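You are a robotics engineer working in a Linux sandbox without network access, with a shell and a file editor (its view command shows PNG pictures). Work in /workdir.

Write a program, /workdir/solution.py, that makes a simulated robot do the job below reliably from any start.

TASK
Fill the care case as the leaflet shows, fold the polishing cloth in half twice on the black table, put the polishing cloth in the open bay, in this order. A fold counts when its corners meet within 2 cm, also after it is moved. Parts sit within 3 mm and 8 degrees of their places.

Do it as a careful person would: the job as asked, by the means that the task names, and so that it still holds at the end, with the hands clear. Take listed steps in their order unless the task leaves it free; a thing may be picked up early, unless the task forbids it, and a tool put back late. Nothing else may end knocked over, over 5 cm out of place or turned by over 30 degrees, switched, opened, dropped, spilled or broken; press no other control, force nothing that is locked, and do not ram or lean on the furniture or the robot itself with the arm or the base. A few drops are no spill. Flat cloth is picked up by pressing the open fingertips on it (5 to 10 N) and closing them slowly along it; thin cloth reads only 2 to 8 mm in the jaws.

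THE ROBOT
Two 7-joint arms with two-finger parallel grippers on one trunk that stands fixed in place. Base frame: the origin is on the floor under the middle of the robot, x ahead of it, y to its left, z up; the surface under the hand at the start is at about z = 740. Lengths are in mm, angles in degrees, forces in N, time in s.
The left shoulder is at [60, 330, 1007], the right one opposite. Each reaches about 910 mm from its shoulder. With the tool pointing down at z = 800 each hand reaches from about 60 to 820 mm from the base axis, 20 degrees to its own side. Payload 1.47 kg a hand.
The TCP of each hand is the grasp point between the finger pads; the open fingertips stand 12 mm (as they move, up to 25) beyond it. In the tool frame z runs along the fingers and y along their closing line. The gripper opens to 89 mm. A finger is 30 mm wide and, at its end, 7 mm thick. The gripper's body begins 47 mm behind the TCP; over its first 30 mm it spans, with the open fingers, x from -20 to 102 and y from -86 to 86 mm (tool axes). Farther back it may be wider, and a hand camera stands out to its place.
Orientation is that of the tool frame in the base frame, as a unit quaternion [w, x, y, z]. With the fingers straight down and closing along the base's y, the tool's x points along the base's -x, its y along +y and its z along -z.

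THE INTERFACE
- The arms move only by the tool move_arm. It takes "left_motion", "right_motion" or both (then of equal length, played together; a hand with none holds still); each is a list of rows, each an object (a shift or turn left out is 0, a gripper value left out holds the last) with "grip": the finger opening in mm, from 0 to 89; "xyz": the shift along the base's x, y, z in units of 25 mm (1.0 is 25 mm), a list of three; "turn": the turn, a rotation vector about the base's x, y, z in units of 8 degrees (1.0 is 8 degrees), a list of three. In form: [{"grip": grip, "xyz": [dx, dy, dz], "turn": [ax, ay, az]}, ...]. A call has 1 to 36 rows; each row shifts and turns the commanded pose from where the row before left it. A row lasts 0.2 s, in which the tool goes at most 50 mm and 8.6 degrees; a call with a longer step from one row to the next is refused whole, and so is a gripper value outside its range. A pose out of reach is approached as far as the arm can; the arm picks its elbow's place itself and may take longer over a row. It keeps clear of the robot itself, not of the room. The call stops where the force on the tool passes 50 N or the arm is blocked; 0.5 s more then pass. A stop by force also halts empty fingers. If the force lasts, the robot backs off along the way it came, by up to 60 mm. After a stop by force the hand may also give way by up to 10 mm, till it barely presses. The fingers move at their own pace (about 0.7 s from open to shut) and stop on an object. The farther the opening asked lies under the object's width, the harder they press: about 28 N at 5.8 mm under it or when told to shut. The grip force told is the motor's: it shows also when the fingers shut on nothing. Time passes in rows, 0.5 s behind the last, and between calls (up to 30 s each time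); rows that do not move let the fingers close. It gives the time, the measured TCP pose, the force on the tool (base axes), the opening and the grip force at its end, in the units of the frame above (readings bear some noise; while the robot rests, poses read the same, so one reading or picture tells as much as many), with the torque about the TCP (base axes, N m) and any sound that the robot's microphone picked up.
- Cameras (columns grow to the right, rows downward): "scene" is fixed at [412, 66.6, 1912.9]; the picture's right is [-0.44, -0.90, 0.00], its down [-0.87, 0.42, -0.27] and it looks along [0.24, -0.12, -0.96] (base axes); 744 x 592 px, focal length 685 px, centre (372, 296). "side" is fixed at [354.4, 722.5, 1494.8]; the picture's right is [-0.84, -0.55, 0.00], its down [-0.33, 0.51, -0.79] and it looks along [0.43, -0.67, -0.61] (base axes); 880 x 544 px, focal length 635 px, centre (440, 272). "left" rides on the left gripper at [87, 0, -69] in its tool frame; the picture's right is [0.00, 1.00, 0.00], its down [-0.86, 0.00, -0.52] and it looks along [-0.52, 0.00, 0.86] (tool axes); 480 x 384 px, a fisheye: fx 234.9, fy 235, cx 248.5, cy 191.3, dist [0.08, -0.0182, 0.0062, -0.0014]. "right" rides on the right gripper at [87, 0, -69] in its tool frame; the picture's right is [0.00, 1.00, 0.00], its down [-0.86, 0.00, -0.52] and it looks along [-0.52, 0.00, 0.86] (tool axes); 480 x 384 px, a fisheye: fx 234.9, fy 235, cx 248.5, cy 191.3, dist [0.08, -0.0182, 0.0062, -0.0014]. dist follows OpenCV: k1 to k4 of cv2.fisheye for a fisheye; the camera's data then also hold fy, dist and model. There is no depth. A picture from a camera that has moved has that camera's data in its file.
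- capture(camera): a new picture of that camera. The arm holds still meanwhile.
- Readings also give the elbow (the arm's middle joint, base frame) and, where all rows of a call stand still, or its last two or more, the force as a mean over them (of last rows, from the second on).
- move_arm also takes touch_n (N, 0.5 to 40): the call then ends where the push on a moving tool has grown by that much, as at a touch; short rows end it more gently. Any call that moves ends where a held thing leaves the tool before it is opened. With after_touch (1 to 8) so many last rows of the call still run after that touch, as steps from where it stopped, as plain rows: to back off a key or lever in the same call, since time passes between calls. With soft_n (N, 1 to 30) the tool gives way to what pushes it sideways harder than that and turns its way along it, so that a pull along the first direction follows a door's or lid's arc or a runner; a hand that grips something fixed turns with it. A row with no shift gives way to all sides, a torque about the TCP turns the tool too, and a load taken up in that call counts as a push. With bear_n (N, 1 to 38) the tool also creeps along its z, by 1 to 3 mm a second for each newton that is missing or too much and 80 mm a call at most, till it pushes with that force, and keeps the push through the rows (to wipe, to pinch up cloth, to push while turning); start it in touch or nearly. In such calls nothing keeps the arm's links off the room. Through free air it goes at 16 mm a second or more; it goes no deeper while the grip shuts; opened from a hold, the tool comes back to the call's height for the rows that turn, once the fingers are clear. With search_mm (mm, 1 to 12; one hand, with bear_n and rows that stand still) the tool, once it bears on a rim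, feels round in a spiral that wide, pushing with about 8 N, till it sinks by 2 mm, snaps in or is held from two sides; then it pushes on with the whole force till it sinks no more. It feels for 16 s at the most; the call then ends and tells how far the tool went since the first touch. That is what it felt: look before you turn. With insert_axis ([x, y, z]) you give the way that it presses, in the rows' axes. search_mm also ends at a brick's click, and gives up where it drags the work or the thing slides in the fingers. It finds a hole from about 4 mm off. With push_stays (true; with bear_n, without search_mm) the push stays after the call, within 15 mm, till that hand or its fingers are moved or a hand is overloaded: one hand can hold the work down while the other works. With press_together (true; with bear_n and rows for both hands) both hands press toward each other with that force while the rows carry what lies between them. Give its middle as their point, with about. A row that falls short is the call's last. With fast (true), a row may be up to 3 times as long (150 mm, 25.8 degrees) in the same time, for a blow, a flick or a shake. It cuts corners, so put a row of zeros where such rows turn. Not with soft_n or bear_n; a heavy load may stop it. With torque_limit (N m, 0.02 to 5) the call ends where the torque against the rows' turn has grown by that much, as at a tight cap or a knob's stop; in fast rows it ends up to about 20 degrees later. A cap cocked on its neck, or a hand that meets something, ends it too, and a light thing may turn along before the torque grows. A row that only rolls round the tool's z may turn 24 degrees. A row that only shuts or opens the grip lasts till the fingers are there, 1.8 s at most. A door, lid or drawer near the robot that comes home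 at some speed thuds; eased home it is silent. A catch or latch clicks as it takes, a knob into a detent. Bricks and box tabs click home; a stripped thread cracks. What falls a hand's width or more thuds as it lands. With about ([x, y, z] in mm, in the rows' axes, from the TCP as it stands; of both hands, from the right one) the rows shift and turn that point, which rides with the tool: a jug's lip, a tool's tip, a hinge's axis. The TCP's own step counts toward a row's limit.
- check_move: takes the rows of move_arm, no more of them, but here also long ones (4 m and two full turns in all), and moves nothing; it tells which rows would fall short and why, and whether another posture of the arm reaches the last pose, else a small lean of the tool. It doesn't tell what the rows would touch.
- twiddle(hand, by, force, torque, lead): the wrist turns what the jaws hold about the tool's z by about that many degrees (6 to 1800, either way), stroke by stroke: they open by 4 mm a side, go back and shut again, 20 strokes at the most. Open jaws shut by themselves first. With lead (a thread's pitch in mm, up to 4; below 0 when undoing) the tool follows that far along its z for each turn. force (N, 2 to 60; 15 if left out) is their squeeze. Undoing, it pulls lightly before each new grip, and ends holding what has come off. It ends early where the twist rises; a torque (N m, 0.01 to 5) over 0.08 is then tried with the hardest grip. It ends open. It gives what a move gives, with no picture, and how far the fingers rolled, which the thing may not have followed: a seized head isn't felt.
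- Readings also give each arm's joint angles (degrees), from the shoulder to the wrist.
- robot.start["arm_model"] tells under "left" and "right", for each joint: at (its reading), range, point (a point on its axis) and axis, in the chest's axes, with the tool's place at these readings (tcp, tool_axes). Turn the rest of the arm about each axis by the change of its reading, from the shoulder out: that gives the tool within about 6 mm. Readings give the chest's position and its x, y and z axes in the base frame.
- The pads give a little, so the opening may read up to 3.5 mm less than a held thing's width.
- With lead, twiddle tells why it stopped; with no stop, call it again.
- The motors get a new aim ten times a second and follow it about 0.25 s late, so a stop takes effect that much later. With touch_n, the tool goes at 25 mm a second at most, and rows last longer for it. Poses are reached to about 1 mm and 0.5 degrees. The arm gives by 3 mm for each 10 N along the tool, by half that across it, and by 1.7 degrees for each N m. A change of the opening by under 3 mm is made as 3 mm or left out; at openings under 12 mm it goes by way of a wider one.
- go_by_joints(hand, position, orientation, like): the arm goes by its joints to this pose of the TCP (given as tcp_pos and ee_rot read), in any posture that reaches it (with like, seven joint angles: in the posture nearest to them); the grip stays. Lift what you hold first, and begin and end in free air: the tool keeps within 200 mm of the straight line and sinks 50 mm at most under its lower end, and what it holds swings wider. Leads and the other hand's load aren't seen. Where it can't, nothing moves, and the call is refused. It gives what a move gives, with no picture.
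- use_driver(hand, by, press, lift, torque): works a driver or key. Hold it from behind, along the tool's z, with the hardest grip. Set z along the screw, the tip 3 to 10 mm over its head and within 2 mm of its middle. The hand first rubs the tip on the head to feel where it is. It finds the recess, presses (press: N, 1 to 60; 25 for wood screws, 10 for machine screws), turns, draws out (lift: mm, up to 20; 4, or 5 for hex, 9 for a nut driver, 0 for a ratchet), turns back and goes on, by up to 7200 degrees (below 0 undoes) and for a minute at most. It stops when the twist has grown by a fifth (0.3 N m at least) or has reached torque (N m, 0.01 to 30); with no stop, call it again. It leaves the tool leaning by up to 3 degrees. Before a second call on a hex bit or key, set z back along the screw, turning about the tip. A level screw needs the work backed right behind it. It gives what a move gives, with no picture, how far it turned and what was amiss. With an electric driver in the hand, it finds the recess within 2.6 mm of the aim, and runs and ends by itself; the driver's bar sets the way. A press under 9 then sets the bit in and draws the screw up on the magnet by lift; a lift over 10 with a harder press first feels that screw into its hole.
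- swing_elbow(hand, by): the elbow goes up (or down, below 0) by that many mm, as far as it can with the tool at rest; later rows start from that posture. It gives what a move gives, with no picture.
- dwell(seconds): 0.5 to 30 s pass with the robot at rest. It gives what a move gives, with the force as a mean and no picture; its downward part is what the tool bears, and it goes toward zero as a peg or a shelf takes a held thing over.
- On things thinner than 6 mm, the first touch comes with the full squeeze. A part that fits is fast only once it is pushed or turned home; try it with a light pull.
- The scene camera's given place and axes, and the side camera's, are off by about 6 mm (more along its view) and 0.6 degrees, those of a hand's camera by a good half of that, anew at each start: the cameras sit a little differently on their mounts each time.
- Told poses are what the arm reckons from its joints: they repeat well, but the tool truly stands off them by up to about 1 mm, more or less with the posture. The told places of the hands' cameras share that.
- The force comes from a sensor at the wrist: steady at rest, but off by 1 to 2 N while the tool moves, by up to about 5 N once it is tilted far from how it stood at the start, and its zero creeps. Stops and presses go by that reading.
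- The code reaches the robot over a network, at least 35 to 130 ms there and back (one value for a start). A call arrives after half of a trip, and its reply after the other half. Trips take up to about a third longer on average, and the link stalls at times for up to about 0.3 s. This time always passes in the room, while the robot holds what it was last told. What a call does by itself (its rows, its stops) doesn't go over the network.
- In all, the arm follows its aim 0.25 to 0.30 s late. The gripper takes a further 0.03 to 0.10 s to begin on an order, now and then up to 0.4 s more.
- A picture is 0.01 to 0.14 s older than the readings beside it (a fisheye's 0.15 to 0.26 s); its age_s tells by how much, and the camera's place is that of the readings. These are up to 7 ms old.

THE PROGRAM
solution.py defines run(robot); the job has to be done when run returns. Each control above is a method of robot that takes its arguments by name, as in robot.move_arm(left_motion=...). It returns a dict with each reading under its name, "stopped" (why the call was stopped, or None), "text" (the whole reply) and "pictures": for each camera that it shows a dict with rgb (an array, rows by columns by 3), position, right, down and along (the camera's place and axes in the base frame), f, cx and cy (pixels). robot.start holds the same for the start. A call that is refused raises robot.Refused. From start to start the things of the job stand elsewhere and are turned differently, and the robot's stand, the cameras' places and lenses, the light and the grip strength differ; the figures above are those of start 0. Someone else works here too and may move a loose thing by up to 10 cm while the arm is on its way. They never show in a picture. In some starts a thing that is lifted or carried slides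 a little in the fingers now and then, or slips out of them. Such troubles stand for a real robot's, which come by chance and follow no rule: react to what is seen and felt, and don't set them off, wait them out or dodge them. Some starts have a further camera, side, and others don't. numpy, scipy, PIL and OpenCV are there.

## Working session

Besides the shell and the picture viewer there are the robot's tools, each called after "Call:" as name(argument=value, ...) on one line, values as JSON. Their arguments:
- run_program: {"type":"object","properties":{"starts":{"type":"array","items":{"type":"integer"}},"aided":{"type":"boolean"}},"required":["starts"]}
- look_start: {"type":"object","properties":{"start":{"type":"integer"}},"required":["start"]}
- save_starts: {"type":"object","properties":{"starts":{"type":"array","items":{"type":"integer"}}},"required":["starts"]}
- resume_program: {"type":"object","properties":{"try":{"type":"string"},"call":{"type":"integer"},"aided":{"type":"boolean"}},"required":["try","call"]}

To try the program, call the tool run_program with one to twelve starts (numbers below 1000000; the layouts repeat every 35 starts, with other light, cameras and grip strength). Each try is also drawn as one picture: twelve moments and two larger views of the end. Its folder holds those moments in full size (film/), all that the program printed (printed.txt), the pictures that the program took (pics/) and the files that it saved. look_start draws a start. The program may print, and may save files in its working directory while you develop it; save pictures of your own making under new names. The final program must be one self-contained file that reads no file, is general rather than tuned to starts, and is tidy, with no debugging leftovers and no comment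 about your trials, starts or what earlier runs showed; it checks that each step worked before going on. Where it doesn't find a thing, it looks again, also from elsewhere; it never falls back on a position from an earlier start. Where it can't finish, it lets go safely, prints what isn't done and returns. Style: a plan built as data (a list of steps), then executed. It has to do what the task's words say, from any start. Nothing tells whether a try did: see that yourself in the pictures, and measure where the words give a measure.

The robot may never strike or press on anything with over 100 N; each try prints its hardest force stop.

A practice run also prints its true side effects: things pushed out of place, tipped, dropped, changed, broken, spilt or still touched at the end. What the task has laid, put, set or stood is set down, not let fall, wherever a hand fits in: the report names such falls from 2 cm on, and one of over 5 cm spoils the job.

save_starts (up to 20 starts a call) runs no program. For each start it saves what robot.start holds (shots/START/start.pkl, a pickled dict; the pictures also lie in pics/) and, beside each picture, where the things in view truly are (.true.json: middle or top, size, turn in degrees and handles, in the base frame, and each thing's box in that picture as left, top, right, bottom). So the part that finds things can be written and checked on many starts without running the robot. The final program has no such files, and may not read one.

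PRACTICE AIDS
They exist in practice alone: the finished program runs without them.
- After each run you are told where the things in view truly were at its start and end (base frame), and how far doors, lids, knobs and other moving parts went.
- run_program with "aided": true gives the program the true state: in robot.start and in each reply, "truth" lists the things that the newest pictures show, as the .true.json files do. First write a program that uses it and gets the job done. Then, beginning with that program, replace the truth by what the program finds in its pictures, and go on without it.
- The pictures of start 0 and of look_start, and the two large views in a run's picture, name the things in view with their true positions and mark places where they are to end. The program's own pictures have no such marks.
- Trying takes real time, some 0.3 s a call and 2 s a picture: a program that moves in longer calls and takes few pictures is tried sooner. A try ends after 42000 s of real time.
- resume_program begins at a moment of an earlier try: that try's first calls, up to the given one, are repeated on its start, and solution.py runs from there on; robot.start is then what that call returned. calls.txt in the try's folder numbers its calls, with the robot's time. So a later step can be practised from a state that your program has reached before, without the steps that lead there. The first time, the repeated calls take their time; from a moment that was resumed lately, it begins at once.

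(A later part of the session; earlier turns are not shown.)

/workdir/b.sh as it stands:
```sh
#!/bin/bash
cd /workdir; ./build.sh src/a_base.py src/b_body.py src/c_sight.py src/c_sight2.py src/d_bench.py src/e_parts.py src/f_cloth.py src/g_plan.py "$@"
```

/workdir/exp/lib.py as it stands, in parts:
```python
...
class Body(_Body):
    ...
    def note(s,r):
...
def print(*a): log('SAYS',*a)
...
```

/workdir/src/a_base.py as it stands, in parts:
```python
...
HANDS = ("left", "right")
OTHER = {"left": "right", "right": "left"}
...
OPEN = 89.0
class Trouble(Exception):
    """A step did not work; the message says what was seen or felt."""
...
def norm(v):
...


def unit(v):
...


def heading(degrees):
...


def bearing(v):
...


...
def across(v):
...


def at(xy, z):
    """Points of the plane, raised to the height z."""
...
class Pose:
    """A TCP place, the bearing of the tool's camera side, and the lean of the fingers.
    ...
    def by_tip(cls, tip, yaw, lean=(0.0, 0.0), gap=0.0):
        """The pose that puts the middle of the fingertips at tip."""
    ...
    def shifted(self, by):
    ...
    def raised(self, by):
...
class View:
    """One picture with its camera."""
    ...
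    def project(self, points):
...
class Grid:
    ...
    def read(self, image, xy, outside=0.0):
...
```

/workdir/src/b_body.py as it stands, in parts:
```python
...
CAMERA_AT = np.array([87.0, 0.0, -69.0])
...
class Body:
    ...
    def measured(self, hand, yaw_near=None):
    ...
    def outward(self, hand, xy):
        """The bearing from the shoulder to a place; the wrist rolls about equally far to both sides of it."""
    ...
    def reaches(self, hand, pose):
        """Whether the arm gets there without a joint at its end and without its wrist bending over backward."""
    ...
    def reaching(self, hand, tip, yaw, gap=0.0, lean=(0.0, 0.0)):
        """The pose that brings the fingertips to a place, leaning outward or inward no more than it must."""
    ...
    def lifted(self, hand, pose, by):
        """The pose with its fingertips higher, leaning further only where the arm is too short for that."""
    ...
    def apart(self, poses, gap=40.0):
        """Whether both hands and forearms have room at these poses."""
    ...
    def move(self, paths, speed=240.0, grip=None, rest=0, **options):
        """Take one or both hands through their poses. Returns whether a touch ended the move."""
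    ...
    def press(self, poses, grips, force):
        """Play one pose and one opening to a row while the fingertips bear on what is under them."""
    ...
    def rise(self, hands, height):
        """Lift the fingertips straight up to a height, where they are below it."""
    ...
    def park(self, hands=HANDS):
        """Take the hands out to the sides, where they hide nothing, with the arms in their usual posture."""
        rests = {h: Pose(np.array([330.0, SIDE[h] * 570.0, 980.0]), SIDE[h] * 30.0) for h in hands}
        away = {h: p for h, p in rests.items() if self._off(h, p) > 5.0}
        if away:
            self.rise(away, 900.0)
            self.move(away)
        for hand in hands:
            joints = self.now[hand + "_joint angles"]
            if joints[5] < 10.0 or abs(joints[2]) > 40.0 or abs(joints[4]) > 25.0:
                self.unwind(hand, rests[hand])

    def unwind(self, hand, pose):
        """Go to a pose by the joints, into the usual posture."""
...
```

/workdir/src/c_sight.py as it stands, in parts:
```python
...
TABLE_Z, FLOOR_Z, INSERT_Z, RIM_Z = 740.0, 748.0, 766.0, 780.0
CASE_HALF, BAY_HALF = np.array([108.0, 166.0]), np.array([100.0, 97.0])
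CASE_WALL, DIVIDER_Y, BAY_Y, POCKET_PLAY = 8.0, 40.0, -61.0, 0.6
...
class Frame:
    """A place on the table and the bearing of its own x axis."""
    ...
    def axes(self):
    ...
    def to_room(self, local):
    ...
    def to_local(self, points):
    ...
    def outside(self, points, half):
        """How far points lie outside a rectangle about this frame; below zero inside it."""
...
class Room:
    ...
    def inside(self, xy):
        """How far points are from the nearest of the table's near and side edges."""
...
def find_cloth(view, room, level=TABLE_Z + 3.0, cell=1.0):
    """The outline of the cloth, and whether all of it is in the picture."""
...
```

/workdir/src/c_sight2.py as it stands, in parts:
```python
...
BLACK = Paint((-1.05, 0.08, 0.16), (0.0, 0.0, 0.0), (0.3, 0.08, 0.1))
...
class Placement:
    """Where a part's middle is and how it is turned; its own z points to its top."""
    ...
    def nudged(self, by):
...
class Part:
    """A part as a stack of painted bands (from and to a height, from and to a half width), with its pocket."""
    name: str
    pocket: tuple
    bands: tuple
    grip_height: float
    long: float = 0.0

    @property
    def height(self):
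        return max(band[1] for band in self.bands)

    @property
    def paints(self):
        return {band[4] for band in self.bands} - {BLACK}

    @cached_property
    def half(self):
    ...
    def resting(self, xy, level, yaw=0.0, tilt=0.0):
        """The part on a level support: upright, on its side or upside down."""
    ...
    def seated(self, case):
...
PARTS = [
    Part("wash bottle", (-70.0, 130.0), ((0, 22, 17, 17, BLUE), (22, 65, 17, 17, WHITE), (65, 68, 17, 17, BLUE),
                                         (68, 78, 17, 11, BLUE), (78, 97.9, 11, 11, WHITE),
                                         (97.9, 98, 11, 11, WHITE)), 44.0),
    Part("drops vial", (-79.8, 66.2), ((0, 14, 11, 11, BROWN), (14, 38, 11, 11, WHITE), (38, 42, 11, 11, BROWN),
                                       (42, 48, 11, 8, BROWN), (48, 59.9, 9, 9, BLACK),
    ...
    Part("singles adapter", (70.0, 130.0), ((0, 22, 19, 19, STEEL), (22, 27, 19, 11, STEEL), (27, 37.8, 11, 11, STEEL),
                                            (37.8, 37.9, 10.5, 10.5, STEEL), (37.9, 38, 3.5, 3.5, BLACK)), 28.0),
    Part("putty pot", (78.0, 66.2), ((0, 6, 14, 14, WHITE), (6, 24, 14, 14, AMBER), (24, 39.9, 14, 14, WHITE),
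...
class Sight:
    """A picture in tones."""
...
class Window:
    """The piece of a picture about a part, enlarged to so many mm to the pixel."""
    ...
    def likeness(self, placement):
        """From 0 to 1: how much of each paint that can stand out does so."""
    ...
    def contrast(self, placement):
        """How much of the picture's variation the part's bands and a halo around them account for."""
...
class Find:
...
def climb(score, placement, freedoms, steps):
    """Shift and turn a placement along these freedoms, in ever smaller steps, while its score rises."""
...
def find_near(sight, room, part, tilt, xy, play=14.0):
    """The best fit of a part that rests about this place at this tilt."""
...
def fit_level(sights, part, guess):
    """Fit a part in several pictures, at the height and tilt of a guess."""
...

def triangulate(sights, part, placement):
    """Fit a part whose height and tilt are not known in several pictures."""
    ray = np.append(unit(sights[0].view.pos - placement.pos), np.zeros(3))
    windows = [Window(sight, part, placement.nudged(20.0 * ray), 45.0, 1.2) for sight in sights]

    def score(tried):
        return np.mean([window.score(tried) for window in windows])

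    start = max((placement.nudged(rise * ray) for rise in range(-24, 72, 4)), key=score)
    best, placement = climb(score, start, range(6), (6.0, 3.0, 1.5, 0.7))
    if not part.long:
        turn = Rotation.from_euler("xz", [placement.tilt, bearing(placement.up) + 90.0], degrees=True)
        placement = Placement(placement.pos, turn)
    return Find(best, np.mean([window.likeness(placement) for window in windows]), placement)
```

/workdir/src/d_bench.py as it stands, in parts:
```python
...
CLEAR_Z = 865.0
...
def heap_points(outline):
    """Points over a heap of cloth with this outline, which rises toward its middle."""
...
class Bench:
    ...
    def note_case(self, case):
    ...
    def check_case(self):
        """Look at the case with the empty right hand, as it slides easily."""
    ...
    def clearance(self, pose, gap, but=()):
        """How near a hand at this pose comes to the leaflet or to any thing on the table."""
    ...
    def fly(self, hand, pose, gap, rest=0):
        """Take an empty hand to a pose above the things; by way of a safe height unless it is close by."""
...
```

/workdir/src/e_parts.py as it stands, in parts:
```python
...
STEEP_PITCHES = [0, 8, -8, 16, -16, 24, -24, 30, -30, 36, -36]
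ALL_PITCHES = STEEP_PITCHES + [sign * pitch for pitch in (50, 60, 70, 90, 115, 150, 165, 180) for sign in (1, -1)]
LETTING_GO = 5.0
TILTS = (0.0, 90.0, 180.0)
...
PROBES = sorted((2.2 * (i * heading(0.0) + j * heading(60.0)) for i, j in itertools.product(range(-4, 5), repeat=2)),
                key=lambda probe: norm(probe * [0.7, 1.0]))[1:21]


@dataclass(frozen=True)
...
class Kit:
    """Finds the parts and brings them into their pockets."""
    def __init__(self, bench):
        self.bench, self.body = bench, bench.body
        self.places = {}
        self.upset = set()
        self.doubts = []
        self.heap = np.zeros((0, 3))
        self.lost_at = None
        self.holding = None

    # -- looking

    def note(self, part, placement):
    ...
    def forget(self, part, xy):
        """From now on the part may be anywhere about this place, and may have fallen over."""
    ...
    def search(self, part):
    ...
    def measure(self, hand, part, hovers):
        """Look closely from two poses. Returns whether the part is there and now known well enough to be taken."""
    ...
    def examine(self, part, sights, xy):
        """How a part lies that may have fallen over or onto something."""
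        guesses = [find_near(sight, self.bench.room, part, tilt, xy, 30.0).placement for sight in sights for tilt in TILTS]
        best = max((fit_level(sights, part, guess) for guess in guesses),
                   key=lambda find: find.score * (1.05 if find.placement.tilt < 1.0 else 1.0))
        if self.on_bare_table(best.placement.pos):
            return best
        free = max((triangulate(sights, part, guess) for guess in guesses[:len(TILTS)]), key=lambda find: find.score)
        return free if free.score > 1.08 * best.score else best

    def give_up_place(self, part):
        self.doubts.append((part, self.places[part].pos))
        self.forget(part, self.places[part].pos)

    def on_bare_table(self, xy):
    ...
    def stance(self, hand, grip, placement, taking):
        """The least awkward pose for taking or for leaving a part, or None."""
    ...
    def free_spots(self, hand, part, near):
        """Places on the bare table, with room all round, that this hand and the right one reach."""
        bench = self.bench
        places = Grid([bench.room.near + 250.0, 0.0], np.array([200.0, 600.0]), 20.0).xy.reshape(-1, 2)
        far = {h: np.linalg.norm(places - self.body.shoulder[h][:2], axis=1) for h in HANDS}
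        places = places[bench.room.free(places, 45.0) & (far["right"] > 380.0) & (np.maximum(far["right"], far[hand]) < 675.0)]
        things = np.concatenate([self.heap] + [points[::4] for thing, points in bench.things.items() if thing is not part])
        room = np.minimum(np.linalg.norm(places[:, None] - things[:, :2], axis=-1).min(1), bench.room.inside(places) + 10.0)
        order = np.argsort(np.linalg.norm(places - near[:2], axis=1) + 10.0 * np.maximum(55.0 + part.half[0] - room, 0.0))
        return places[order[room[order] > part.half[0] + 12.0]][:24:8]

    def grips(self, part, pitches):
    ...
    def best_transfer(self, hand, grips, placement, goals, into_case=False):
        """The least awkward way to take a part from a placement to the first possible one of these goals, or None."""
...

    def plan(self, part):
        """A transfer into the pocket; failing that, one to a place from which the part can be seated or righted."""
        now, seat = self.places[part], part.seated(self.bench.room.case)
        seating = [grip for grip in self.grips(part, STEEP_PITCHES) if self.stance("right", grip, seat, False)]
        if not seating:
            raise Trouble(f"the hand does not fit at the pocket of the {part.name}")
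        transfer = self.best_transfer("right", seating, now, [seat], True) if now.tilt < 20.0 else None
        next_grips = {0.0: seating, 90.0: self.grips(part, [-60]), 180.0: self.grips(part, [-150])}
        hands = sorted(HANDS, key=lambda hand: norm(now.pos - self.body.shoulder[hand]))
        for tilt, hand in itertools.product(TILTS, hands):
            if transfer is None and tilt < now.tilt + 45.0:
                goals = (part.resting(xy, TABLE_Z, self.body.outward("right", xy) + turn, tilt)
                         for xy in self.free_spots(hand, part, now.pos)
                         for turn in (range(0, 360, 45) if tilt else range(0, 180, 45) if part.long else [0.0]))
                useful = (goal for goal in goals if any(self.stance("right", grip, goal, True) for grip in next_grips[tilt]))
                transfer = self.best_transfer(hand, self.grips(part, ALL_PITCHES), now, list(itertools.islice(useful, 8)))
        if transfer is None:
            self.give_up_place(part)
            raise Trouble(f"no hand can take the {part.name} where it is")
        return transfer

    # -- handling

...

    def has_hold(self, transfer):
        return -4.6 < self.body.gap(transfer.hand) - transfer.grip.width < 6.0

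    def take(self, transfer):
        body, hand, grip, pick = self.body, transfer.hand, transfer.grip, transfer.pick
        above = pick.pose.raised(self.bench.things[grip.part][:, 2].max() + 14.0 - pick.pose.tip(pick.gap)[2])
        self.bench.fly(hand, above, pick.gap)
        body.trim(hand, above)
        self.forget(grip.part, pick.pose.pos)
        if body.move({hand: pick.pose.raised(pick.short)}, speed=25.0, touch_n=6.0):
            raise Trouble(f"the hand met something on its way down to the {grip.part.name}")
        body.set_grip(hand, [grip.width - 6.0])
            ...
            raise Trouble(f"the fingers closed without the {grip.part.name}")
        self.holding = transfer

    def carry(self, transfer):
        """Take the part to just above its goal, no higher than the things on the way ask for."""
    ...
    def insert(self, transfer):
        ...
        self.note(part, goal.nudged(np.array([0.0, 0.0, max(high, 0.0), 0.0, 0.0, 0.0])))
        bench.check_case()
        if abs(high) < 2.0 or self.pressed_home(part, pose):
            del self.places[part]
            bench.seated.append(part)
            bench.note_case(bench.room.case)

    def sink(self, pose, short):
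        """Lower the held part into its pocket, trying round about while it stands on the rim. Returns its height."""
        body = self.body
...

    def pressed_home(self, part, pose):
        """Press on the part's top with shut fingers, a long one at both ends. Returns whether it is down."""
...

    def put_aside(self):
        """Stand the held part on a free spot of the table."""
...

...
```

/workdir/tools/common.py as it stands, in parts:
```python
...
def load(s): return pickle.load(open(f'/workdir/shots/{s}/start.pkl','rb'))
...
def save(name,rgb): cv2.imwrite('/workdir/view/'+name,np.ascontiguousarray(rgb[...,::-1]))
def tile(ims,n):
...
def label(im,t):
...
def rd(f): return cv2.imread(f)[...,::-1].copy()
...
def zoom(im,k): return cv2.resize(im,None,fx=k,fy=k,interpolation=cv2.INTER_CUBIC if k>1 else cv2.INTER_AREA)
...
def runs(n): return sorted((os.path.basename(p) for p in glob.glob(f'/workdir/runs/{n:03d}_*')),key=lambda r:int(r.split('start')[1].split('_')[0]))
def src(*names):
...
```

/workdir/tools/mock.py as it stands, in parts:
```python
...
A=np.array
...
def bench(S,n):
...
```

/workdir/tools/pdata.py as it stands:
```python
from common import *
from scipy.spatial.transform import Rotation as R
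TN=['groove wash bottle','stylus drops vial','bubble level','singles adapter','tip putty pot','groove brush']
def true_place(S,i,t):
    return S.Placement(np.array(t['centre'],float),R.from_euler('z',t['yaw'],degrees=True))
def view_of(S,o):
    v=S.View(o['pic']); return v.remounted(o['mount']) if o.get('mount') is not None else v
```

View /workdir/view/a.png

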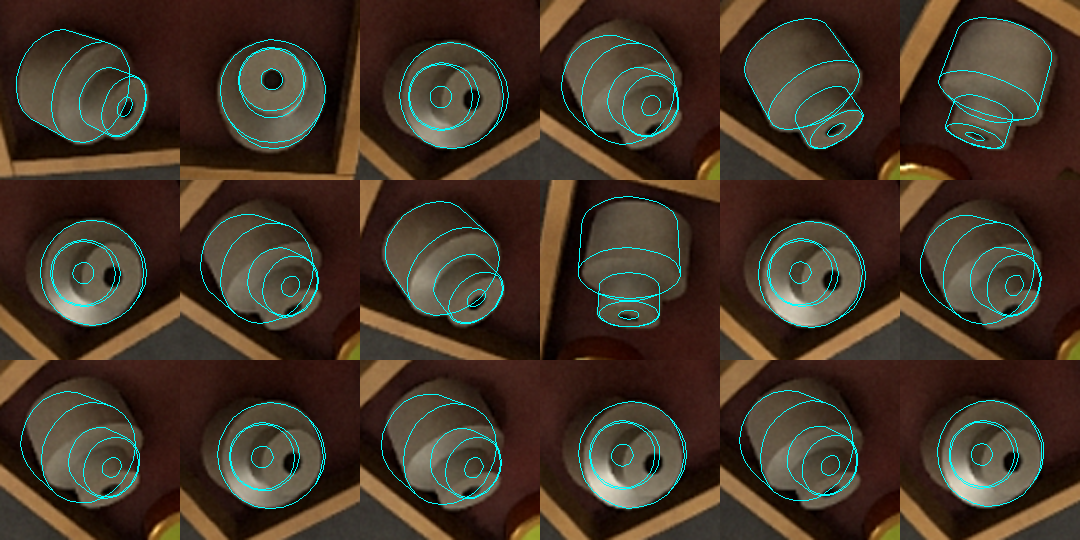

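```bash
cd /workdir; python - <<'E'
p='src/c_sight2.py'; s=open(p).read()
i=s.index('def triangulate(')
s=s[:i]+'''def triangulate(sights, part, guesses):
    """Fit a part whose height and tilt are not known in several pictures; the shading of its faces tells how it is turned."""
    ray = np.append(unit(sights[0].view.pos - guesses[0].pos), np.zeros(3))
    middle = part.resting(guesses[0].pos, 0.0, tilt=90.0).nudged(np.array([0.0, 0.0, guesses[0].pos[2] - part.half[1], 0.0, 0.0, 0.0]))
    windows = [Window(sight, part, middle.nudged(20.0 * ray), 45.0, 1.2) for sight in sights]

    def score(tried):
        return np.mean([window.score(tried) for window in windows])

    def merit(tried):
        return score(tried) / (1e-3 - np.mean([window.contrast(tried) for window in windows])) ** 0.3

    starts = [climb(score, max((guess.nudged(rise * ray) for rise in range(-24, 72, 4)), key=score), range(3), (3.0, 1.5))[1]
              for guess in guesses]
    centre = max(starts, key=score).pos
    turned = [Placement(centre, Rotation.from_euler("xz", [tilt, yaw], degrees=True))
              for tilt in (20, 45, 70, 95, 130, 160) for yaw in range(0, 360, 30)]
    starts += sorted(turned, key=merit, reverse=True)[:7]
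    best = max((climb(merit, start, range(6), (4.0, 2.0, 1.0)) for start in starts), key=lambda fit: fit[0])[1]
    if not part.long:
        best = Placement(best.pos, Rotation.from_euler("xz", [best.tilt, bearing(best.up) + 90.0], degrees=True))
    level = max(guesses, key=merit)
    best = best if merit(best) > 1.08 * merit(level) else level
    return Find(score(best), np.mean([window.likeness(best) for window in windows]), best)
'''
s=s.replace('''    middle = part.resting(guesses[0].pos, 0.0, tilt=90.0).nudged(np.array([0.0, 0.0, guesses[0].pos[2] - part.half[1], 0.0, 0.0, 0.0]))
''','''    middle = Placement(guesses[0].pos, Rotation.from_euler("x", 90.0, degrees=True))
''')
open(p,'w').write(s)
p='src/e_parts.py'; s=open(p).read()
old=s[s.index('        guesses = [find_near(sight, self.bench.room, part, tilt, xy, 30.0)'):s.index('    def give_up_place')]
new='''        fits = [fit_level(sights, part, find_near(sight, self.bench.room, part, tilt, xy, 30.0).placement)
                for sight in sights for tilt in TILTS]
        fits.sort(key=lambda find: -find.score * (1.05 if find.placement.tilt < 1.0 else 1.0))
        if self.on_bare_table(fits[0].placement.pos):
            return fits[0]
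        return triangulate(sights, part, [find.placement for find in fits])

'''
s=s.replace(old,new); open(p,'w').write(s)
E
cat > tools/t_tri.py <<'E'
from mock import *
from pdata import *
import sys,time,types
S=src()
So=types.ModuleType('So'); sys.modules['So']=So
for f in ['src/a_base.py','src/b_body.py','src/c_sight.py','exp/old_sight7.py','src/d_bench.py','exp/old_parts7.py']: exec(compile(open('/workdir/'+f).read(),f,'exec'),So.__dict__)
ims=[]
for n in (19,23,24,25):
  for run in runs(n):
    fs=sorted(glob.glob(f'/workdir/runs/{run}/obs/*.pkl')); O=[pickle.load(open(f,'rb')) for f in fs]; st=int(run.split('start')[1].split('_')[0]); done=0
    for k in range(1,len(O)):
        a,b=O[k-1],O[k]
        if a['tag']!='measure' or b['tag']!='measure' or (k>1 and O[k-2]['tag']=='measure'): continue
        T={t['name']:t for t in b['truth']}; hp=A(b['now'][b['cam']+'_tcp_pos'])
        i=min((i for i in range(6) if TN[i] in T),key=lambda i:np.linalg.norm(A(T[TN[i]]['centre'][:2])-hp[:2])); t=T[TN[i]]; P=S.PARTS[i]
        if (t.get('tilt',0)<3 and abs(t['centre'][2]-740-P.height/2)<2) or (abs(t.get('tilt',0)-90)<3 and t['centre'][2]<741.5+P.half[1]): continue
        if st==186 and done>3 and i==3: continue
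        done+=1; out=[]
        for m in (So,S):
            M,W=bench(m,st%35); K=m.Kit(W); W.room.case=m.Frame(A(T['care case']['centre'][:2]),T['care case']['yaw']); K.heap=A([[*t['centre']]])
            for o in (a,b): o['pic']['rgb']=rd(f'/workdir/runs/{run}/pics/'+o['file'])
            sights=[m.Sight(view_of(m,o)) for o in (a,b)]; t0=time.time()
            f=K.examine(m.PARTS[i],sights,A(t['centre'][:2])+[3,3])
            out.append(f"{np.round(f.placement.pos-t['centre']).astype(int)} t{f.placement.tilt:.0f} b{S.bearing(f.placement.up):.0f} L{f.likeness:.2f} {time.time()-t0:.1f}s")
        print(run,k,P.name.split()[1],'z',t['centre'][2],'tilt',t.get('tilt'),'|',*out,flush=True)
        s=sights[1]; u=s.view.project(t['centre']).astype(int); c=np.maximum(u-60,0); im=zoom(s.view.rgb[c[1]:c[1]+120,c[0]:c[0]+120],1.3).copy()
        for h in s.view.project(f.placement.to_room(P.hulls)): cv2.polylines(im,[cv2.convexHull(((h-c)*1.3).astype(np.int32))],True,(0,255,255),1)
        ims.append(label(im,st))
save('a.png',tile(ims,8))
E
cd tools; time python t_tri.py
```

```text
023_start18 47 brush z 770.0 tilt 5 | [ 3  1 15] t0 b0 L0.62 0.6s [-1  0 -2] t3 b-24 L0.69 2.1s
023_start54 37 brush z 774.0 tilt 0 | [ 1  1 11] t0 b0 L0.49 0.5s [-2  0 -3] t1 b90 L0.46 2.0s
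023_start54 40 brush z 767.0 tilt 0 | [-1 -3  1] t90 b90 L0.66 0.6s [-1  4 -4] t12 b-108 L0.46 2.3s
023_start54 48 brush z 770.0 tilt 5 | [-3 -6  9] t90 b89 L0.40 0.6s [-1  2 -2] t7 b-151 L0.40 2.4s
024_start143 41 brush z 767.0 tilt 0 | [-3 -1 -1] t7 b86 L0.62 0.6s [-1  2 -1] t8 b-108 L0.46 2.2s
024_start145 38 brush z 776.0 tilt 15 | [-6  1  3] t90 b50 L0.62 0.6s [ 0  4 -2] t16 b150 L0.58 2.4s
024_start157 24 level z 764.0 tilt 0 | [-1  0  0] t0 b0 L0.52 0.4s [-1  0  0] t0 b0 L0.50 1.6s
025_start170 38 brush z 770.0 tilt 5 | [ 2 -5  3] t94 b112 L0.84 0.6s [-2  2 -2] t10 b-51 L0.70 2.3s
025_start172 37 brush z 767.0 tilt 0 | [-2  0  0] t0 b0 L0.68 0.6s [-3  1 -1] t7 b-47 L0.65 2.2s
025_start172 41 brush z 770.0 tilt 5 | [ 6 -3  9] t90 b136 L0.69 0.6s [ 0  1 -2] t7 b-118 L0.63 2.0s
025_start172 44 brush z 770.0 tilt 5 | [ 4 -7  9] t90 b138 L0.68 0.6s [-3  1 -3] t8 b-41 L0.63 2.1s
025_start177 52 brush z 774.0 tilt 0 | [-2 -1  0] t7 b109 L0.49 0.6s [-5 -1 -1] t13 b8 L0.49 2.1s
025_start186 36 adapter z 777.0 tilt 45 | [ -2   7 -10] t90 b-175 L0.65 0.5s [1 1 0] t43 b-130 L0.67 1.7s
025_start186 39 adapter z 777.0 tilt 35 | [ -1   9 -10] t90 b64 L0.60 0.5s [ -6   4 -10] t90 b-146 L0.61 1.6s
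025_start186 42 adapter z 777.0 tilt 35 | [  1   4 -10] t180 b-90 L0.70 0.4s [0 0 0] t41 b-127 L0.71 1.6s
025_start186 45 adapter z 777.0 tilt 35 | [  0   4 -10] t180 b-90 L0.58 0.3s [2 1 1] t24 b-69 L0.55 1.0s
025_start195 42 brush z 770.0 tilt 5 | [-1 -6  9] t90 b97 L0.63 0.4s [-1  2 -1] t7 b-146 L0.59 1.3s
025_start195 46 brush z 770.0 tilt 5 | [ 2 -7  9] t90 b101 L0.76 0.4s [ 3 -4  2] t97 b101 L0.79 1.2s
025_start195 49 brush z 770.0 tilt 5 | [ 0 -6  9] t90 b94 L0.72 0.4s [ 1 -5 -1] t17 b113 L0.71 1.6s
025_start195 53 brush z 776.0 tilt 14 | [-1 -6  3] t90 b94 L0.74 0.4s [ 0 -5 -2] t21 b135 L0.80 1.5s
025_start195 56 brush z 776.0 tilt 14 | [-2 -6  3] t90 b99 L0.64 0.4s [-2  1 -4] t13 b-159 L0.58 1.5s
real	0m53.464s
user	0m53.142s
sys	0m0.232s
```

View /workdir/view/a.png

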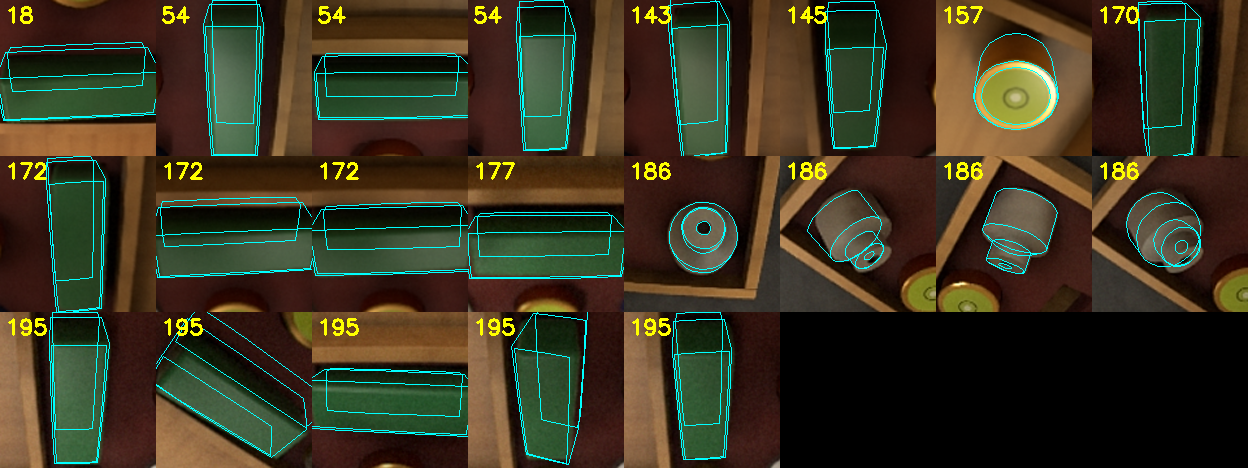

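```bash
cd /workdir; python - <<'E'
p='src/e_parts.py'; s=open(p).read()
def rep(a,b):
    global s
    assert s.count(a)==1,(s.count(a),a); s=s.replace(a,b)
rep("(50, 60, 70, 90, 115, 150, 165, 180)","(44, 52, 60, 70, 90, 115, 128, 136, 144, 152, 165, 180)")
rep('''                key=lambda probe: norm(probe * [0.7, 1.0]))[1:21]
''','''                key=lambda probe: norm(probe * [0.7, 1.0]))[1:21]
SPIRAL = [radius * heading(45.0 * i) for i, radius in enumerate([*np.linspace(0.0, 3.8, 7), *[3.8] * 9, 2.0, 0.0, 0.0, 0.0])]
''')
rep('''        self.holding = None

    # -- looking''','''        self.holding = None
        self.misses, self.pressed = 0, False

    # -- looking''')
rep('''        return transfer

    # -- handling''','''        return transfer

    # -- handling''')
old=s[s.index('    def plan(self, part):'):s.index('    def has_hold(')]
new='''    def seatings(self, part):
        """The grips with which a part can be brought into its pocket, each with the hand's stance there."""
        seat = part.seated(self.bench.room.case)
        stances = {grip: stance for grip in self.grips(part, STEEP_PITCHES) if (stance := self.stance("right", grip, seat, False))}
        if not stances:
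            raise Trouble(f"the hand does not fit at the pocket of the {part.name}")
        return {grip: stance for grip, stance in stances.items() if abs(grip.pitch) <= part.most_pitch} or stances

    def hands_by_distance(self, part):
        return sorted(HANDS, key=lambda hand: norm(self.places[part].pos - self.body.shoulder[hand]))

    def plan(self, part):
        """A transfer into the pocket; failing that, one to a place from which the part can be seated or righted; or None."""
        now, seating = self.places[part], list(self.seatings(part))
        transfer = self.best_transfer("right", seating, now, [part.seated(self.bench.room.case)], True) if now.tilt < 20.0 else None
        next_grips = {0.0: seating, 90.0: self.grips(part, [-60]), 180.0: self.grips(part, [-152])}
        for tilt, hand in itertools.product(TILTS, self.hands_by_distance(part)):
            if transfer is None and tilt < now.tilt + 45.0:
                goals = (part.resting(xy, TABLE_Z, self.body.outward("right", xy) + turn, tilt)
                         for xy in self.free_spots(hand, part, now.pos)
                         for turn in (range(0, 360, 45) if tilt else range(0, 180, 45) if part.long else [0.0]))
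                useful = (goal for goal in goals if any(self.stance("right", grip, goal, True) for grip in next_grips[tilt]))
                transfer = self.best_transfer(hand, self.grips(part, ALL_PITCHES), now, list(itertools.islice(useful, 8)))
        return transfer

    # -- handling

    def is_seated(self, part):
        return part in self.bench.seated

    def advance(self, part):
        """Bring a part into its pocket, or to a place from which that can be done."""
        hand, transfer = self.close_in(part)
        off = self.places[part].pos - part.seated(self.bench.room.case).pos
        if not self.pressed and norm(off[:2]) < 8.0 and off[2] < 12.0 and self.places[part].tilt < 24.0:
            self.press_home(part, min(self.seatings(part).values(), key=lambda stance: stance.cost).pose)
        elif transfer is None or self.misses >= 3:
            self.shove(hand, part)
        else:
            self.take(transfer)
            self.carry(transfer)
            (self.insert if transfer.into_case else self.set_down)(transfer)

    def hovers(self, hand, part, transfer):
        """Two poses over the part from which the hand's camera sees it at a slant and from different sides."""
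        body, middle = self.body, self.places[part].pos
        tip = at(middle, max(self.bench.things[part][:, 2].max() + 25.0, TABLE_Z + 70.0))
        pick = transfer.pick.pose if transfer else body.reaching(hand, tip, body.outward(hand, tip))
        poses = [body.reaching(hand, tip + [0.0, 0.0, higher], pick.yaw + turn, lean=lean)
                 for lean in (np.zeros(2), pick.lean) for higher in (0.0, 50.0) for turn in range(-120, 121, 40)]
        poses = [p for p in poses if body.reaches(hand, p) and self.bench.clearance(p, OPEN) > 10.0]
        if not poses and not transfer:
            self.give_up_place(part)
            raise Trouble(f"the {part.name} seems to be out of reach")

        def merit(pair):
            first, last = (unit(pose.pos + pose.axes @ CAMERA_AT - middle)[:2] for pose in pair)
            turning = abs(body.aim[hand].yaw - pair[0].yaw) + abs(pair[0].yaw - pair[1].yaw) + abs(pair[1].yaw - pick.yaw)
            awkward = turning + sum(pose.pos[2] + norm(pose.lean) for pose in pair)
            return min(norm(first), norm(last), 0.42) * min(abs(across(unit(first)) @ unit(last)), 0.9) - awkward / 4000.0

        return max(itertools.product(poses or [body.lifted(hand, pick, tip[2] - pick.tip()[2])], repeat=2), key=merit)

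    def close_in(self, part):
        """Bring a hand over the part and measure it from there. Returns the hand and its transfer, if there is one."""
        body = self.body
        for _ in range(6):
            if part not in self.places:
                self.search(part)
            first = self.plan(part)
            hand = first.hand if first else self.hands_by_distance(part)[0]
            if body.is_wound(hand):
                body.park([hand])
            hovers = self.hovers(hand, part, first)
            if hand == "right" or body.aim["right"].pos[1] > -150.0 or not all(
                    body.apart({"left": hover, "right": body.aim["right"]}) for hover in hovers):
                body.park([OTHER[hand]])
            if self.measure(hand, part, hovers):
                transfer = self.plan(part)
                if transfer is None or transfer.hand == hand:
                    return hand, transfer
        raise Trouble(f"the {part.name} is not where it was seen")

    def shove(self, hand, part):
        """Press lightly on a part that can't be taken as it lies, and draw it toward its pocket or toward open ground."""
        body, bench, case = self.body, self.bench, self.bench.room.case
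        points, middle = bench.things[part], self.places[part].pos
        top = points[points[:, 2] > points[:, 2].max() - 2.0].mean(0)
        goals = [case.to_room(part.pocket)] if norm(case.to_local(middle) - part.pocket) < 20.0 else (
            [case.to_room([0.0, BAY_Y])] if case.outside(middle, CASE_HALF) < 0.0 else self.free_spots(hand, part, middle))
        way = next(iter(goals), body.shoulder[hand][:2]) - top[:2]
        shift = at(unit(way) * min(norm(way) + 4.0, 45.0), 0.0)
        poses = [body.reaching(hand, top + [0.0, 0.0, 20.0], body.aim[hand].yaw + turn, lean=lean).raised(-20.0)
                 for lean in (np.zeros(2), *(20.0 * heading(90.0 * i) for i in range(4))) for turn in sorted(range(-180, 181, 30), key=abs)]
        pose = next((p for p in poses if body.reaches(hand, p)
                     and min(bench.clearance(q, 0.0, [part]) for q in (p, p.shifted(shift))) > 1.5), None)
        self.misses, self.pressed = 0, False
        if pose is None:
            self.give_up_place(part)
            raise Trouble(f"no hand gets at the {part.name} where it is")
        bench.fly(hand, pose.raised(20.0), 0.0, rest=2)
        self.forget(part, middle + shift)
        if body.move({hand: pose.raised(-8.0)}, speed=25.0, touch_n=3.0):
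            body.press({hand: [pose.shifted(share * shift) for share in [*np.linspace(0.0, 1.0, 12), 1.0, 1.0]]}, [0.0] * 14, 3.0)
        body.rise([hand], CLEAR_Z)

'''
s=s.replace(old,new)
rep('''        self.forget(grip.part, pick.pose.pos)
''','''        self.forget(grip.part, pick.pose.pos)
        self.misses, self.pressed = self.misses + 1, False
''')
rep('''        self.holding = transfer

    def carry''','''        self.holding, self.misses = transfer, 0

    def carry''')
rep('''        bench.check_case()
        if abs(high) < 2.0 or self.pressed_home(part, pose):
            del self.places[part]
            bench.seated.append(part)
            bench.note_case(bench.room.case)
''','''        self.press_home(part, pose)
''')
old=s[s.index('    def pressed_home('):s.index('    def put_aside(')]
new='''    def press_home(self, part, pose):
        """Press on the part in its pocket with shut fingers, a long one at both ends. It is seated once it is felt to be down."""
        bench, case = self.bench, self.bench.room.case
        self.body.park(["left"])
        for _ in range(2):
            bench.check_case()
            heights = [self.press_on(at(bench.room.case.to_room(np.add(part.pocket, [along, 0.0])), FLOOR_Z + part.height), pose)
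                       for along in (-0.65 * part.long, 0.65 * part.long)[:1 + bool(part.long)]]
            if np.abs(heights).max() < SEATED:
                del self.places[part]
                bench.seated.append(part)
                bench.note_case(bench.room.case)
                return
        self.pressed = True
        self.upset.add(part)

    def press_on(self, spot, pose):
        """How far above a spot the fingers are stopped. A part that is caught a little high is then rubbed round."""
        body, top = self.body, Pose.by_tip(spot, pose.yaw, pose.lean)
        top = top.shifted(15.0 * min(norm(pose.lean) / 10.0, 1.0) * np.sign(top.axes[2, 0]) * top.axes[:, 0])
        self.bench.fly("right", top.raised(26.0), 0.0, rest=2)
        body.move({"right": top.raised(-7.0)}, speed=25.0, touch_n=8.0)
        high = body.measured("right").pos[2] - top.pos[2]
        if SEATED <= high < 16.0:
            body.press({"right": [top.shifted(at(xy, 0.0)) for xy in SPIRAL]}, [0.0] * len(SPIRAL), 4.0)
        body.move({"right": top.raised(30.0)}, speed=80.0)
        return high

'''
s=s.replace(old,new)
rep("        bench, case = self.bench, self.bench.room.case\n        self.body.park([\"left\"])\n        for _ in range(2):","        bench = self.bench\n        self.body.park([\"left\"])\n        for _ in range(3):")
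rep("LETTING_GO = 5.0","LETTING_GO, SEATED = 5.0, 2.6")
rep('''                bench.note_case(bench.room.case)
                return
        self.pressed = True''','''                bench.note_case(bench.room.case)
                self.pressed = False
                return
        self.pressed = True''')
open(p,'w').write(s)
p='src/c_sight2.py'; s=open(p).read()
rep("    long: float = 0.0\n","    long: float = 0.0\n    most_pitch: float = 30.0\n")
rep("(37.9, 38, 3.5, 3.5, BLACK)), 28.0)","(37.9, 38, 3.5, 3.5, BLACK)), 28.0,\n         most_pitch=16.0)")
open(p,'w').write(s)
p='src/b_body.py'; s=open(p).read()
rep('''        for hand in hands:
            joints = self.now[hand + "_joint angles"]
            if joints[5] < 10.0 or abs(joints[2]) > 40.0 or abs(joints[4]) > 25.0:
                self.unwind(hand, rests[hand])
''','''        for hand in filter(self.is_wound, hands):
            self.unwind(hand, rests[hand])

    def is_wound(self, hand):
        """Whether the arm has drifted far from its usual posture."""
        joints = self.now[hand + "_joint angles"]
        return joints[5] < 10.0 or abs(joints[2]) > 40.0 or abs(joints[4]) > 25.0
''')
open(p,'w').write(s)
E
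grep -n "pitch) < 45" src/e_parts.py; cat tools/t_q.py; python tools/t_q.py 22 23 24 25; cat tools/t_kit.py
```

```text
24:        return abs(self.pitch) < 45.0
import re,numpy as np,ast,glob,sys
for d in sorted(sum((glob.glob(f'/workdir/runs/{int(r):03d}_start*') for r in sys.argv[1:]),[])):
    L=open(d+'/log.txt').read().split('\n')
    for i,l in enumerate(L):
        if not l.startswith('FAR'): continue
        far=np.array(ast.literal_eval(re.match(r'FAR (\[\[.*?\]\])',l)[1]))
        ov=[x for x in L[:i] if x.startswith('OVERHANGS')][-1]; ov=np.array(ast.literal_eval(re.match(r'OVERHANGS (\[\[.*?\]\])',ov)[1]))
        def parse(x):
            H={m[0]:(np.array(ast.literal_eval(m[1])),float(m[2]),float(m[3])) for m in re.findall(r' ([lr]) (\[[^]]*\]) y-?\d+ l(\d+) F\[[^]]*\] g([\d.]+)',x)}
            return H,np.array(ast.literal_eval(re.search(r'(\[\[.*\]\])',x)[1]))
        try:
            (H0,c0),(H1,c1),(H2,c2)=parse(L[i-2]),parse(L[i+1]),parse(L[i+4])
        except Exception as e: print(d,'?'); continue
        held=np.argsort(-c0[:,2])[:2]; rest=np.argsort(-c0[:,2])[2:]; rest=rest[np.argsort(c0[rest,2])]
        side=np.sign(c0[held,1].mean()-np.mean([h[0][1] for h in H0.values()])) if len(H0)>1 else np.sign(c0[held,1].mean()-H0['r'][0][1])
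        h='l' if side>0 and 'l' in H0 else 'r'; k=0 if side>0 else 1
        inner=[j for j in held if abs(j-rest[1]) in(1,3)][0]; outer=[j for j in held if j!=inner][0]
        tz=H0[h][0][2]-24.3; tip=H1[h][0][0]-24.3*np.sin(np.radians(H1[h][1]))
        print(d[-12:],len(H0),'side',int(side),'ov',-ov[[0,3][k],0],'L',ov[[1,2][k],0]-ov[[0,3][k],0],'flap in/out',np.round(c0[[inner,outer],2]-tz),'lean',H1[h][1],'fin-tip',np.round(c2[[inner,outer],0]-tip),'far b/t - seen',np.round(c2[rest,0]-far[k,0]),'tip-seen',round(tip-far[k,0]),'dy',np.round(c2[[inner,outer,rest[1]],1]-c2[rest[0],1]),'z',c2[[rest[0],rest[1],inner,outer],2]-740,'max',round(max(np.linalg.norm(a-b) for a in c2 for b in c2)))
from mock import *
from pdata import *
import time
S=src()
for n in (map(int,sys.argv[1:]) if sys.argv[1:] else range(35)):
    M,W=bench(S,n); K=S.Kit(W); T=M.T; t0=time.time()
    view=S.View(M.start['pictures']['scene']); o,_=S.find_cloth(view,W.room,752,3.0)
    if o is not None: K.heap=S.heap_points(o)
    for i,p in enumerate(S.PARTS):
        if TN[i] in T: K.note(p,true_place(S,i,T[TN[i]]))
    out=[]
    M.touch=lambda P:False
    for i,p in enumerate(S.PARTS):
        if p not in K.places: out.append('-'); W.seated.append(p); W.note_case(W.room.case); continue
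        for k in range(4):
            try:
                t=K.plan(p); h=t.hand; B=W.body
                hv=K.hovers(t); B.park([S.OTHER[h]])
                for q in hv: W.fly(h,q,89)
                if os.environ.get('H'): print('  ',[(round(q.yaw-t.pick.pose.yaw),round(S.norm(q.lean)),round(S.bearing(q.pos+q.axes@S.CAMERA_AT-t.pick.placement.pos)),round(S.norm(S.unit(q.pos+q.axes@S.CAMERA_AT-t.pick.placement.pos)[:2]),2)) for q in hv])
                M.but=(p,); sg=B.set_grip; B.set_grip=lambda h,o,**k: sg(h,[t.grip.width-1]); K.take(t); B.set_grip=sg; K.carry(t)
                out.append(f"{h[0]}{t.grip.pitch}{'E' if t.grip.by_ends else ''}/g{t.pick.gap-t.grip.width:.0f}/s{t.put.short:.0f}/y{t.put.pose.yaw-t.pick.pose.yaw:.0f}")
                if t.into_case:
                    K.lower(h,t.put.pose,34,t.put.short or 0.01); K.release(t); W.seated.append(p); W.note_case(W.room.case); break
                K.set_down(t); out[-1]+='>'
            except S.Trouble as e: out.append(str(e)); break
    print(n,round(W.room.near),' '.join(out),{f'{a}@{b}':v for (a,b),v in M.warn.items() if 'low' not in a},f't{M.t:.0f} cpu{time.time()-t0:.0f}',flush=True)Traceback (most recent call last):
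  File "/workdir/tools/t_q.py", line 7, in <module>
    ov=[x for x in L[:i] if x.startswith('OVERHANGS')][-1]; ov=np.array(ast.literal_eval(re.match(r'OVERHANGS (\[\[.*?\]\])',ov)[1]))
       ~~~~~~~~~~~~~~~~~~~~~~~~~~~~~~~~~~~~~~~~~~~~~~~^^^^
IndexError: list index out of range
```

```bash
cd /workdir; python tools/t_q.py 23 24 25 2>&1 | cut -c1-250; cat > tools/t_fall.py <<'E'
from mock import *
from pdata import *
import time
S=src(); rng=np.random.default_rng(1)
for n in map(int,sys.argv[1:]):
    M,W=bench(S,n); K=S.Kit(W); T=M.T
    view=S.View(M.start['pictures']['scene']); o,_=S.find_cloth(view,W.room,752,3.0); K.heap=S.heap_points(o)
    for i,p in enumerate(S.PARTS):
        if TN[i] in T: K.note(p,true_place(S,i,T[TN[i]]))
    for i,p in enumerate(S.PARTS[:2]):
        if p not in K.places: continue
        keep=K.places[p]; out=[]
        d0=S.norm(keep.pos[:2]-[60,330])
        for b in (0,45,90,180):
            bb=S.bearing(keep.pos[:2]-[60,330])+b; xy=keep.pos[:2]+S.heading(bb)*(p.height/2+p.half[0])
            if W.room.inside(xy)<10: continue
            t0=time.time(); K.note(p,p.resting(xy,740.,bb+90,90)); out.append(f"{b}:")
            for _ in range(5):
                t=K.plan(p)
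                if t is None: out[-1]+='NONE'; break
                out[-1]+=f"{t.hand[0]}{t.grip.pitch}>"; K.note(p,t.put.placement)
                if t.put.placement.tilt<1: break
            else: out[-1]+='LOOP'
            out[-1]+=f'({time.time()-t0:.0f})'
        K.note(p,keep); print(n,p.name,round(d0),*out,flush=True)
E
cd tools; (timeout 500 python t_fall.py 34 0 2 9 10 15 > /tmp/f1.txt 2>&1 &) ; timeout 500 python t_fall.py 1 7 11 20 25 30 > /tmp/f2.txt 2>&1; sleep 20; cat /tmp/f1.txt /tmp/f2.txt
```

```text
/023_start13 1 side 1 ov 17 L 295 flap in/out [23. 11.] lean 20.0 fin-tip [28. 14.] far b/t - seen [-0. -3.] tip-seen -34 dy [2 2 4] z [1 2 4 7] max 21
/023_start18 1 side 1 ov 16 L 292 flap in/out [24. 12.] lean 16.0 fin-tip [36. 20.] far b/t - seen [ 0. -8.] tip-seen -28 dy [ -8 -11   3] z [ 1  2  6 20] max 23
/023_start21 1 side 1 ov 13 L 291 flap in/out [19.  6.] lean 20.0 fin-tip [36. 16.] far b/t - seen [ 2. -3.] tip-seen -37 dy [-4 -2  2] z [1 2 5 6] max 24
/023_start49 2 side 1 ov 19 L 300 flap in/out [23. 16.] lean 20.0 fin-tip [57. 50.] far b/t - seen [18. 14.] tip-seen -47 dy [ 4  4 -1] z [1 3 3 9] max 17
/023_start57 2 side 1 ov 18 L 298 flap in/out [22. 18.] lean 20.0 fin-tip [31. 25.] far b/t - seen [-4. -6.] tip-seen -36 dy [-2 -2  1] z [1 2 4 7] max 9
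024_start140 2 side 1 ov 21 L 317 flap in/out [22. 22.] lean 18.0 fin-tip [29. 28.] far b/t - seen [-4. -4.] tip-seen -30 dy [-4 -8 -2] z [ 1  3  2 10] max 12
024_start143 1 side 1 ov 24 L 298 flap in/out [28. 18.] lean 10.0 fin-tip [49. 32.] far b/t - seen [6. 3.] tip-seen -32 dy [4 6 3] z [1 2 1 7] max 18
024_start145 2 side 1 ov 23 L 300 flap in/out [18. 10.] lean 20.0 fin-tip [29. 14.] far b/t - seen [-1. -5.] tip-seen -37 dy [3 6 2] z [1 2 5 9] max 24
024_start147 2 side 1 ov 17 L 299 flap in/out [19. 12.] lean 20.0 fin-tip [28. 16.] far b/t - seen [-6. -8.] tip-seen -35 dy [ 0  1 -3] z [ 2 12 15 13] max 17
024_start149 2 side 1 ov 24 L 316 flap in/out [27. 24.] lean 15.0 fin-tip [39. 31.] far b/t - seen [-1. -3.] tip-seen -32 dy [-3 -1 -2] z [ 1  6  9 11] max 12
024_start150 2 side 1 ov 22 L 298 flap in/out [20. 15.] lean 16.0 fin-tip [32. 16.] far b/t - seen [-5. -3.] tip-seen -32 dy [-2  2  1] z [3 5 6 8] max 17
024_start152 2 side 1 ov 19 L 297 flap in/out [22. 18.] lean 20.0 fin-tip [31. 25.] far b/t - seen [-6. -5.] tip-seen -32 dy [1 1 3] z [1 2 3 7] max 7
024_start157 2 side 1 ov 23 L 315 flap in/out [23. 21.] lean 20.0 fin-tip [34. 31.] far b/t - seen [-2. -4.] tip-seen -32 dy [3 4 1] z [1 3 4 6] max 6
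024_start158 2 side 1 ov 25 L 317 flap in/out [23. 20.] lean 20.0 fin-tip [32. 28.] far b/t - seen [-4. -5.] tip-seen -32 dy [-5 -3 -2] z [1 3 4 7] max 7
024_start167 2 side 1 ov 23 L 295 flap in/out [25. 19.] lean 19.0 fin-tip [34. 26.] far b/t - seen [-3. -6.] tip-seen -31 dy [-7 -8 -2] z [1 3 4 7] max 10
025_start170 2 side 1 ov 21 L 318 flap in/out [20. 17.] lean 20.0 fin-tip [30. 21.] far b/t - seen [-3. -2.] tip-seen -31 dy [5 4 2] z [ 1  7  9 14] max 15
025_start172 2 side -1 ov 20 L 295 flap in/out [26. 25.] lean 20.0 fin-tip [40. 36.] far b/t - seen [-7. -5.] tip-seen -29 dy [-5 -5 -3] z [1 2 6 7] max 19
025_start173 2 side -1 ov 21 L 298 flap in/out [20. 20.] lean 20.0 fin-tip [28. 27.] far b/t - seen [-2. -0.] tip-seen -31 dy [ 1  0 -2] z [1 3 4 6] max 5
025_start177 2 side 1 ov 19 L 318 flap in/out [18. 19.] lean 16.0 fin-tip [31. 30.] far b/t - seen [-4. -3.] tip-seen -30 dy [-4 -2 -1] z [1 3 3 8] max 8
025_start178 1 side -1 ov 24 L 300 flap in/out [28. 25.] lean 20.0 fin-tip [36. 31.] far b/t - seen [-6. -6.] tip-seen -32 dy [-5 -5 -4] z [ 2  6 14 14] max 16
025_start181 2 side -1 ov 19 L 297 flap in/out [20. 18.] lean 20.0 fin-tip [28. 25.] far b/t - seen [-0. -2.] tip-seen -29 dy [-5 -4 -2] z [1 4 6 7] max 8
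025_start183 2 side -1 ov 22 L 299 flap in/out [26. 26.] lean 20.0 fin-tip [42. 39.] far b/t - seen [2. 4.] tip-seen -32 dy [-6 -6 -3] z [1 2 5 6] max 10
025_start190 2 side -1 ov 19 L 295 flap in/out [21. 19.] lean 18.0 fin-tip [26. 23.] far b/t - seen [-3. -2.] tip-seen -27 dy [-4 -2 -2] z [1 3 4 6] max 6
34 wash bottle 779 0:NONE(1) 45:NONE(1) 90:NONE(1) 180:l52>(1)
34 drops vial 475 0:l-60>(2) 45:l-70>(1) 90:l-60>(2) 180:l90>r-60>(4)
0 wash bottle 426 0:NONE(1) 45:NONE(1) 90:l24>(1)
0 drops vial 536 0:l-70>(1) 45:l-60>(1) 90:l-60>(2) 180:l90>r-60>(2)
2 wash bottle 753 0:l-128>r24>(2) 45:l-128>r24>(2) 90:NONE(1) 180:l52>(1)
2 drops vial 494 0:l-70>(2) 45:l-70>(2) 90:l-70>(2) 180:l90>r-60>(4)
9 wash bottle 530 0:l-70>(1) 45:l-70>(1) 90:l44>(1) 180:l90>l-60>(2)
9 drops vial 435 0:l-70>(2) 45:l-60>(2) 90:l-60>(2)
10 wash bottle 768 0:NONE(1) 45:NONE(1) 90:NONE(1) 180:l52>(1)
10 drops vial 451 0:NONE(1) 45:l-60>(1) 90:l-60>(2)
15 wash bottle 635 0:l-90>l-70>(1) 45:l-90>l-70>(1) 90:l36>(1) 180:l90>r-70>(1)
15 drops vial 490 0:l-60>(0) 45:l-60>(1) 90:l-60>(1) 180:r-70>(1)
1 wash bottle 512 0:l-70>(1) 45:l-60>(1) 90:l36>(1) 180:l90>r-52>(2)
1 drops vial 503 0:l-60>(2) 45:l-60>(2) 90:l-60>(3) 180:l90>r-60>(4)
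7 wash bottle 735 0:l-115>l36>(1) 45:l-115>l36>(1) 90:NONE(0) 180:l90>r-52>(1)
7 drops vial 524 0:l-70>(0) 45:l-90>l-70>(1) 90:l-90>l-70>(2) 180:l90>r-60>(2)
11 wash bottle 688 0:l-115>r44>(3) 45:l115>l30>(3) 90:l90>l44>(2) 180:r-60>(1)
11 drops vial 595 0:l-90>r-60>(3) 45:l90>r-60>(3) 90:l-70>(2) 180:r-70>(2)
20 wash bottle 636 0:r-70>(0) 45:r-90>r44>(1) 90:l-60>(1) 180:r-70>(1)
20 drops vial 373 0:l-70>(1) 45:l-60>(1) 90:l-60>(1) 180:l90>r-60>(2)
25 wash bottle 408 0:l-52>(1) 45:l-52>(1)
25 drops vial 484 0:l-60>(1) 45:l-60>(1) 90:l-70>(2) 180:l90>r-60>(3)
30 wash bottle 638 0:l-115>l-70>(1) 45:l-90>l-60>(1) 90:l44>(1) 180:l90>r-52>(1)
30 drops vial 451 0:l-70>(1) 45:l-60>(2) 90:l-70>(2) 180:l90>r-60>(3)
```

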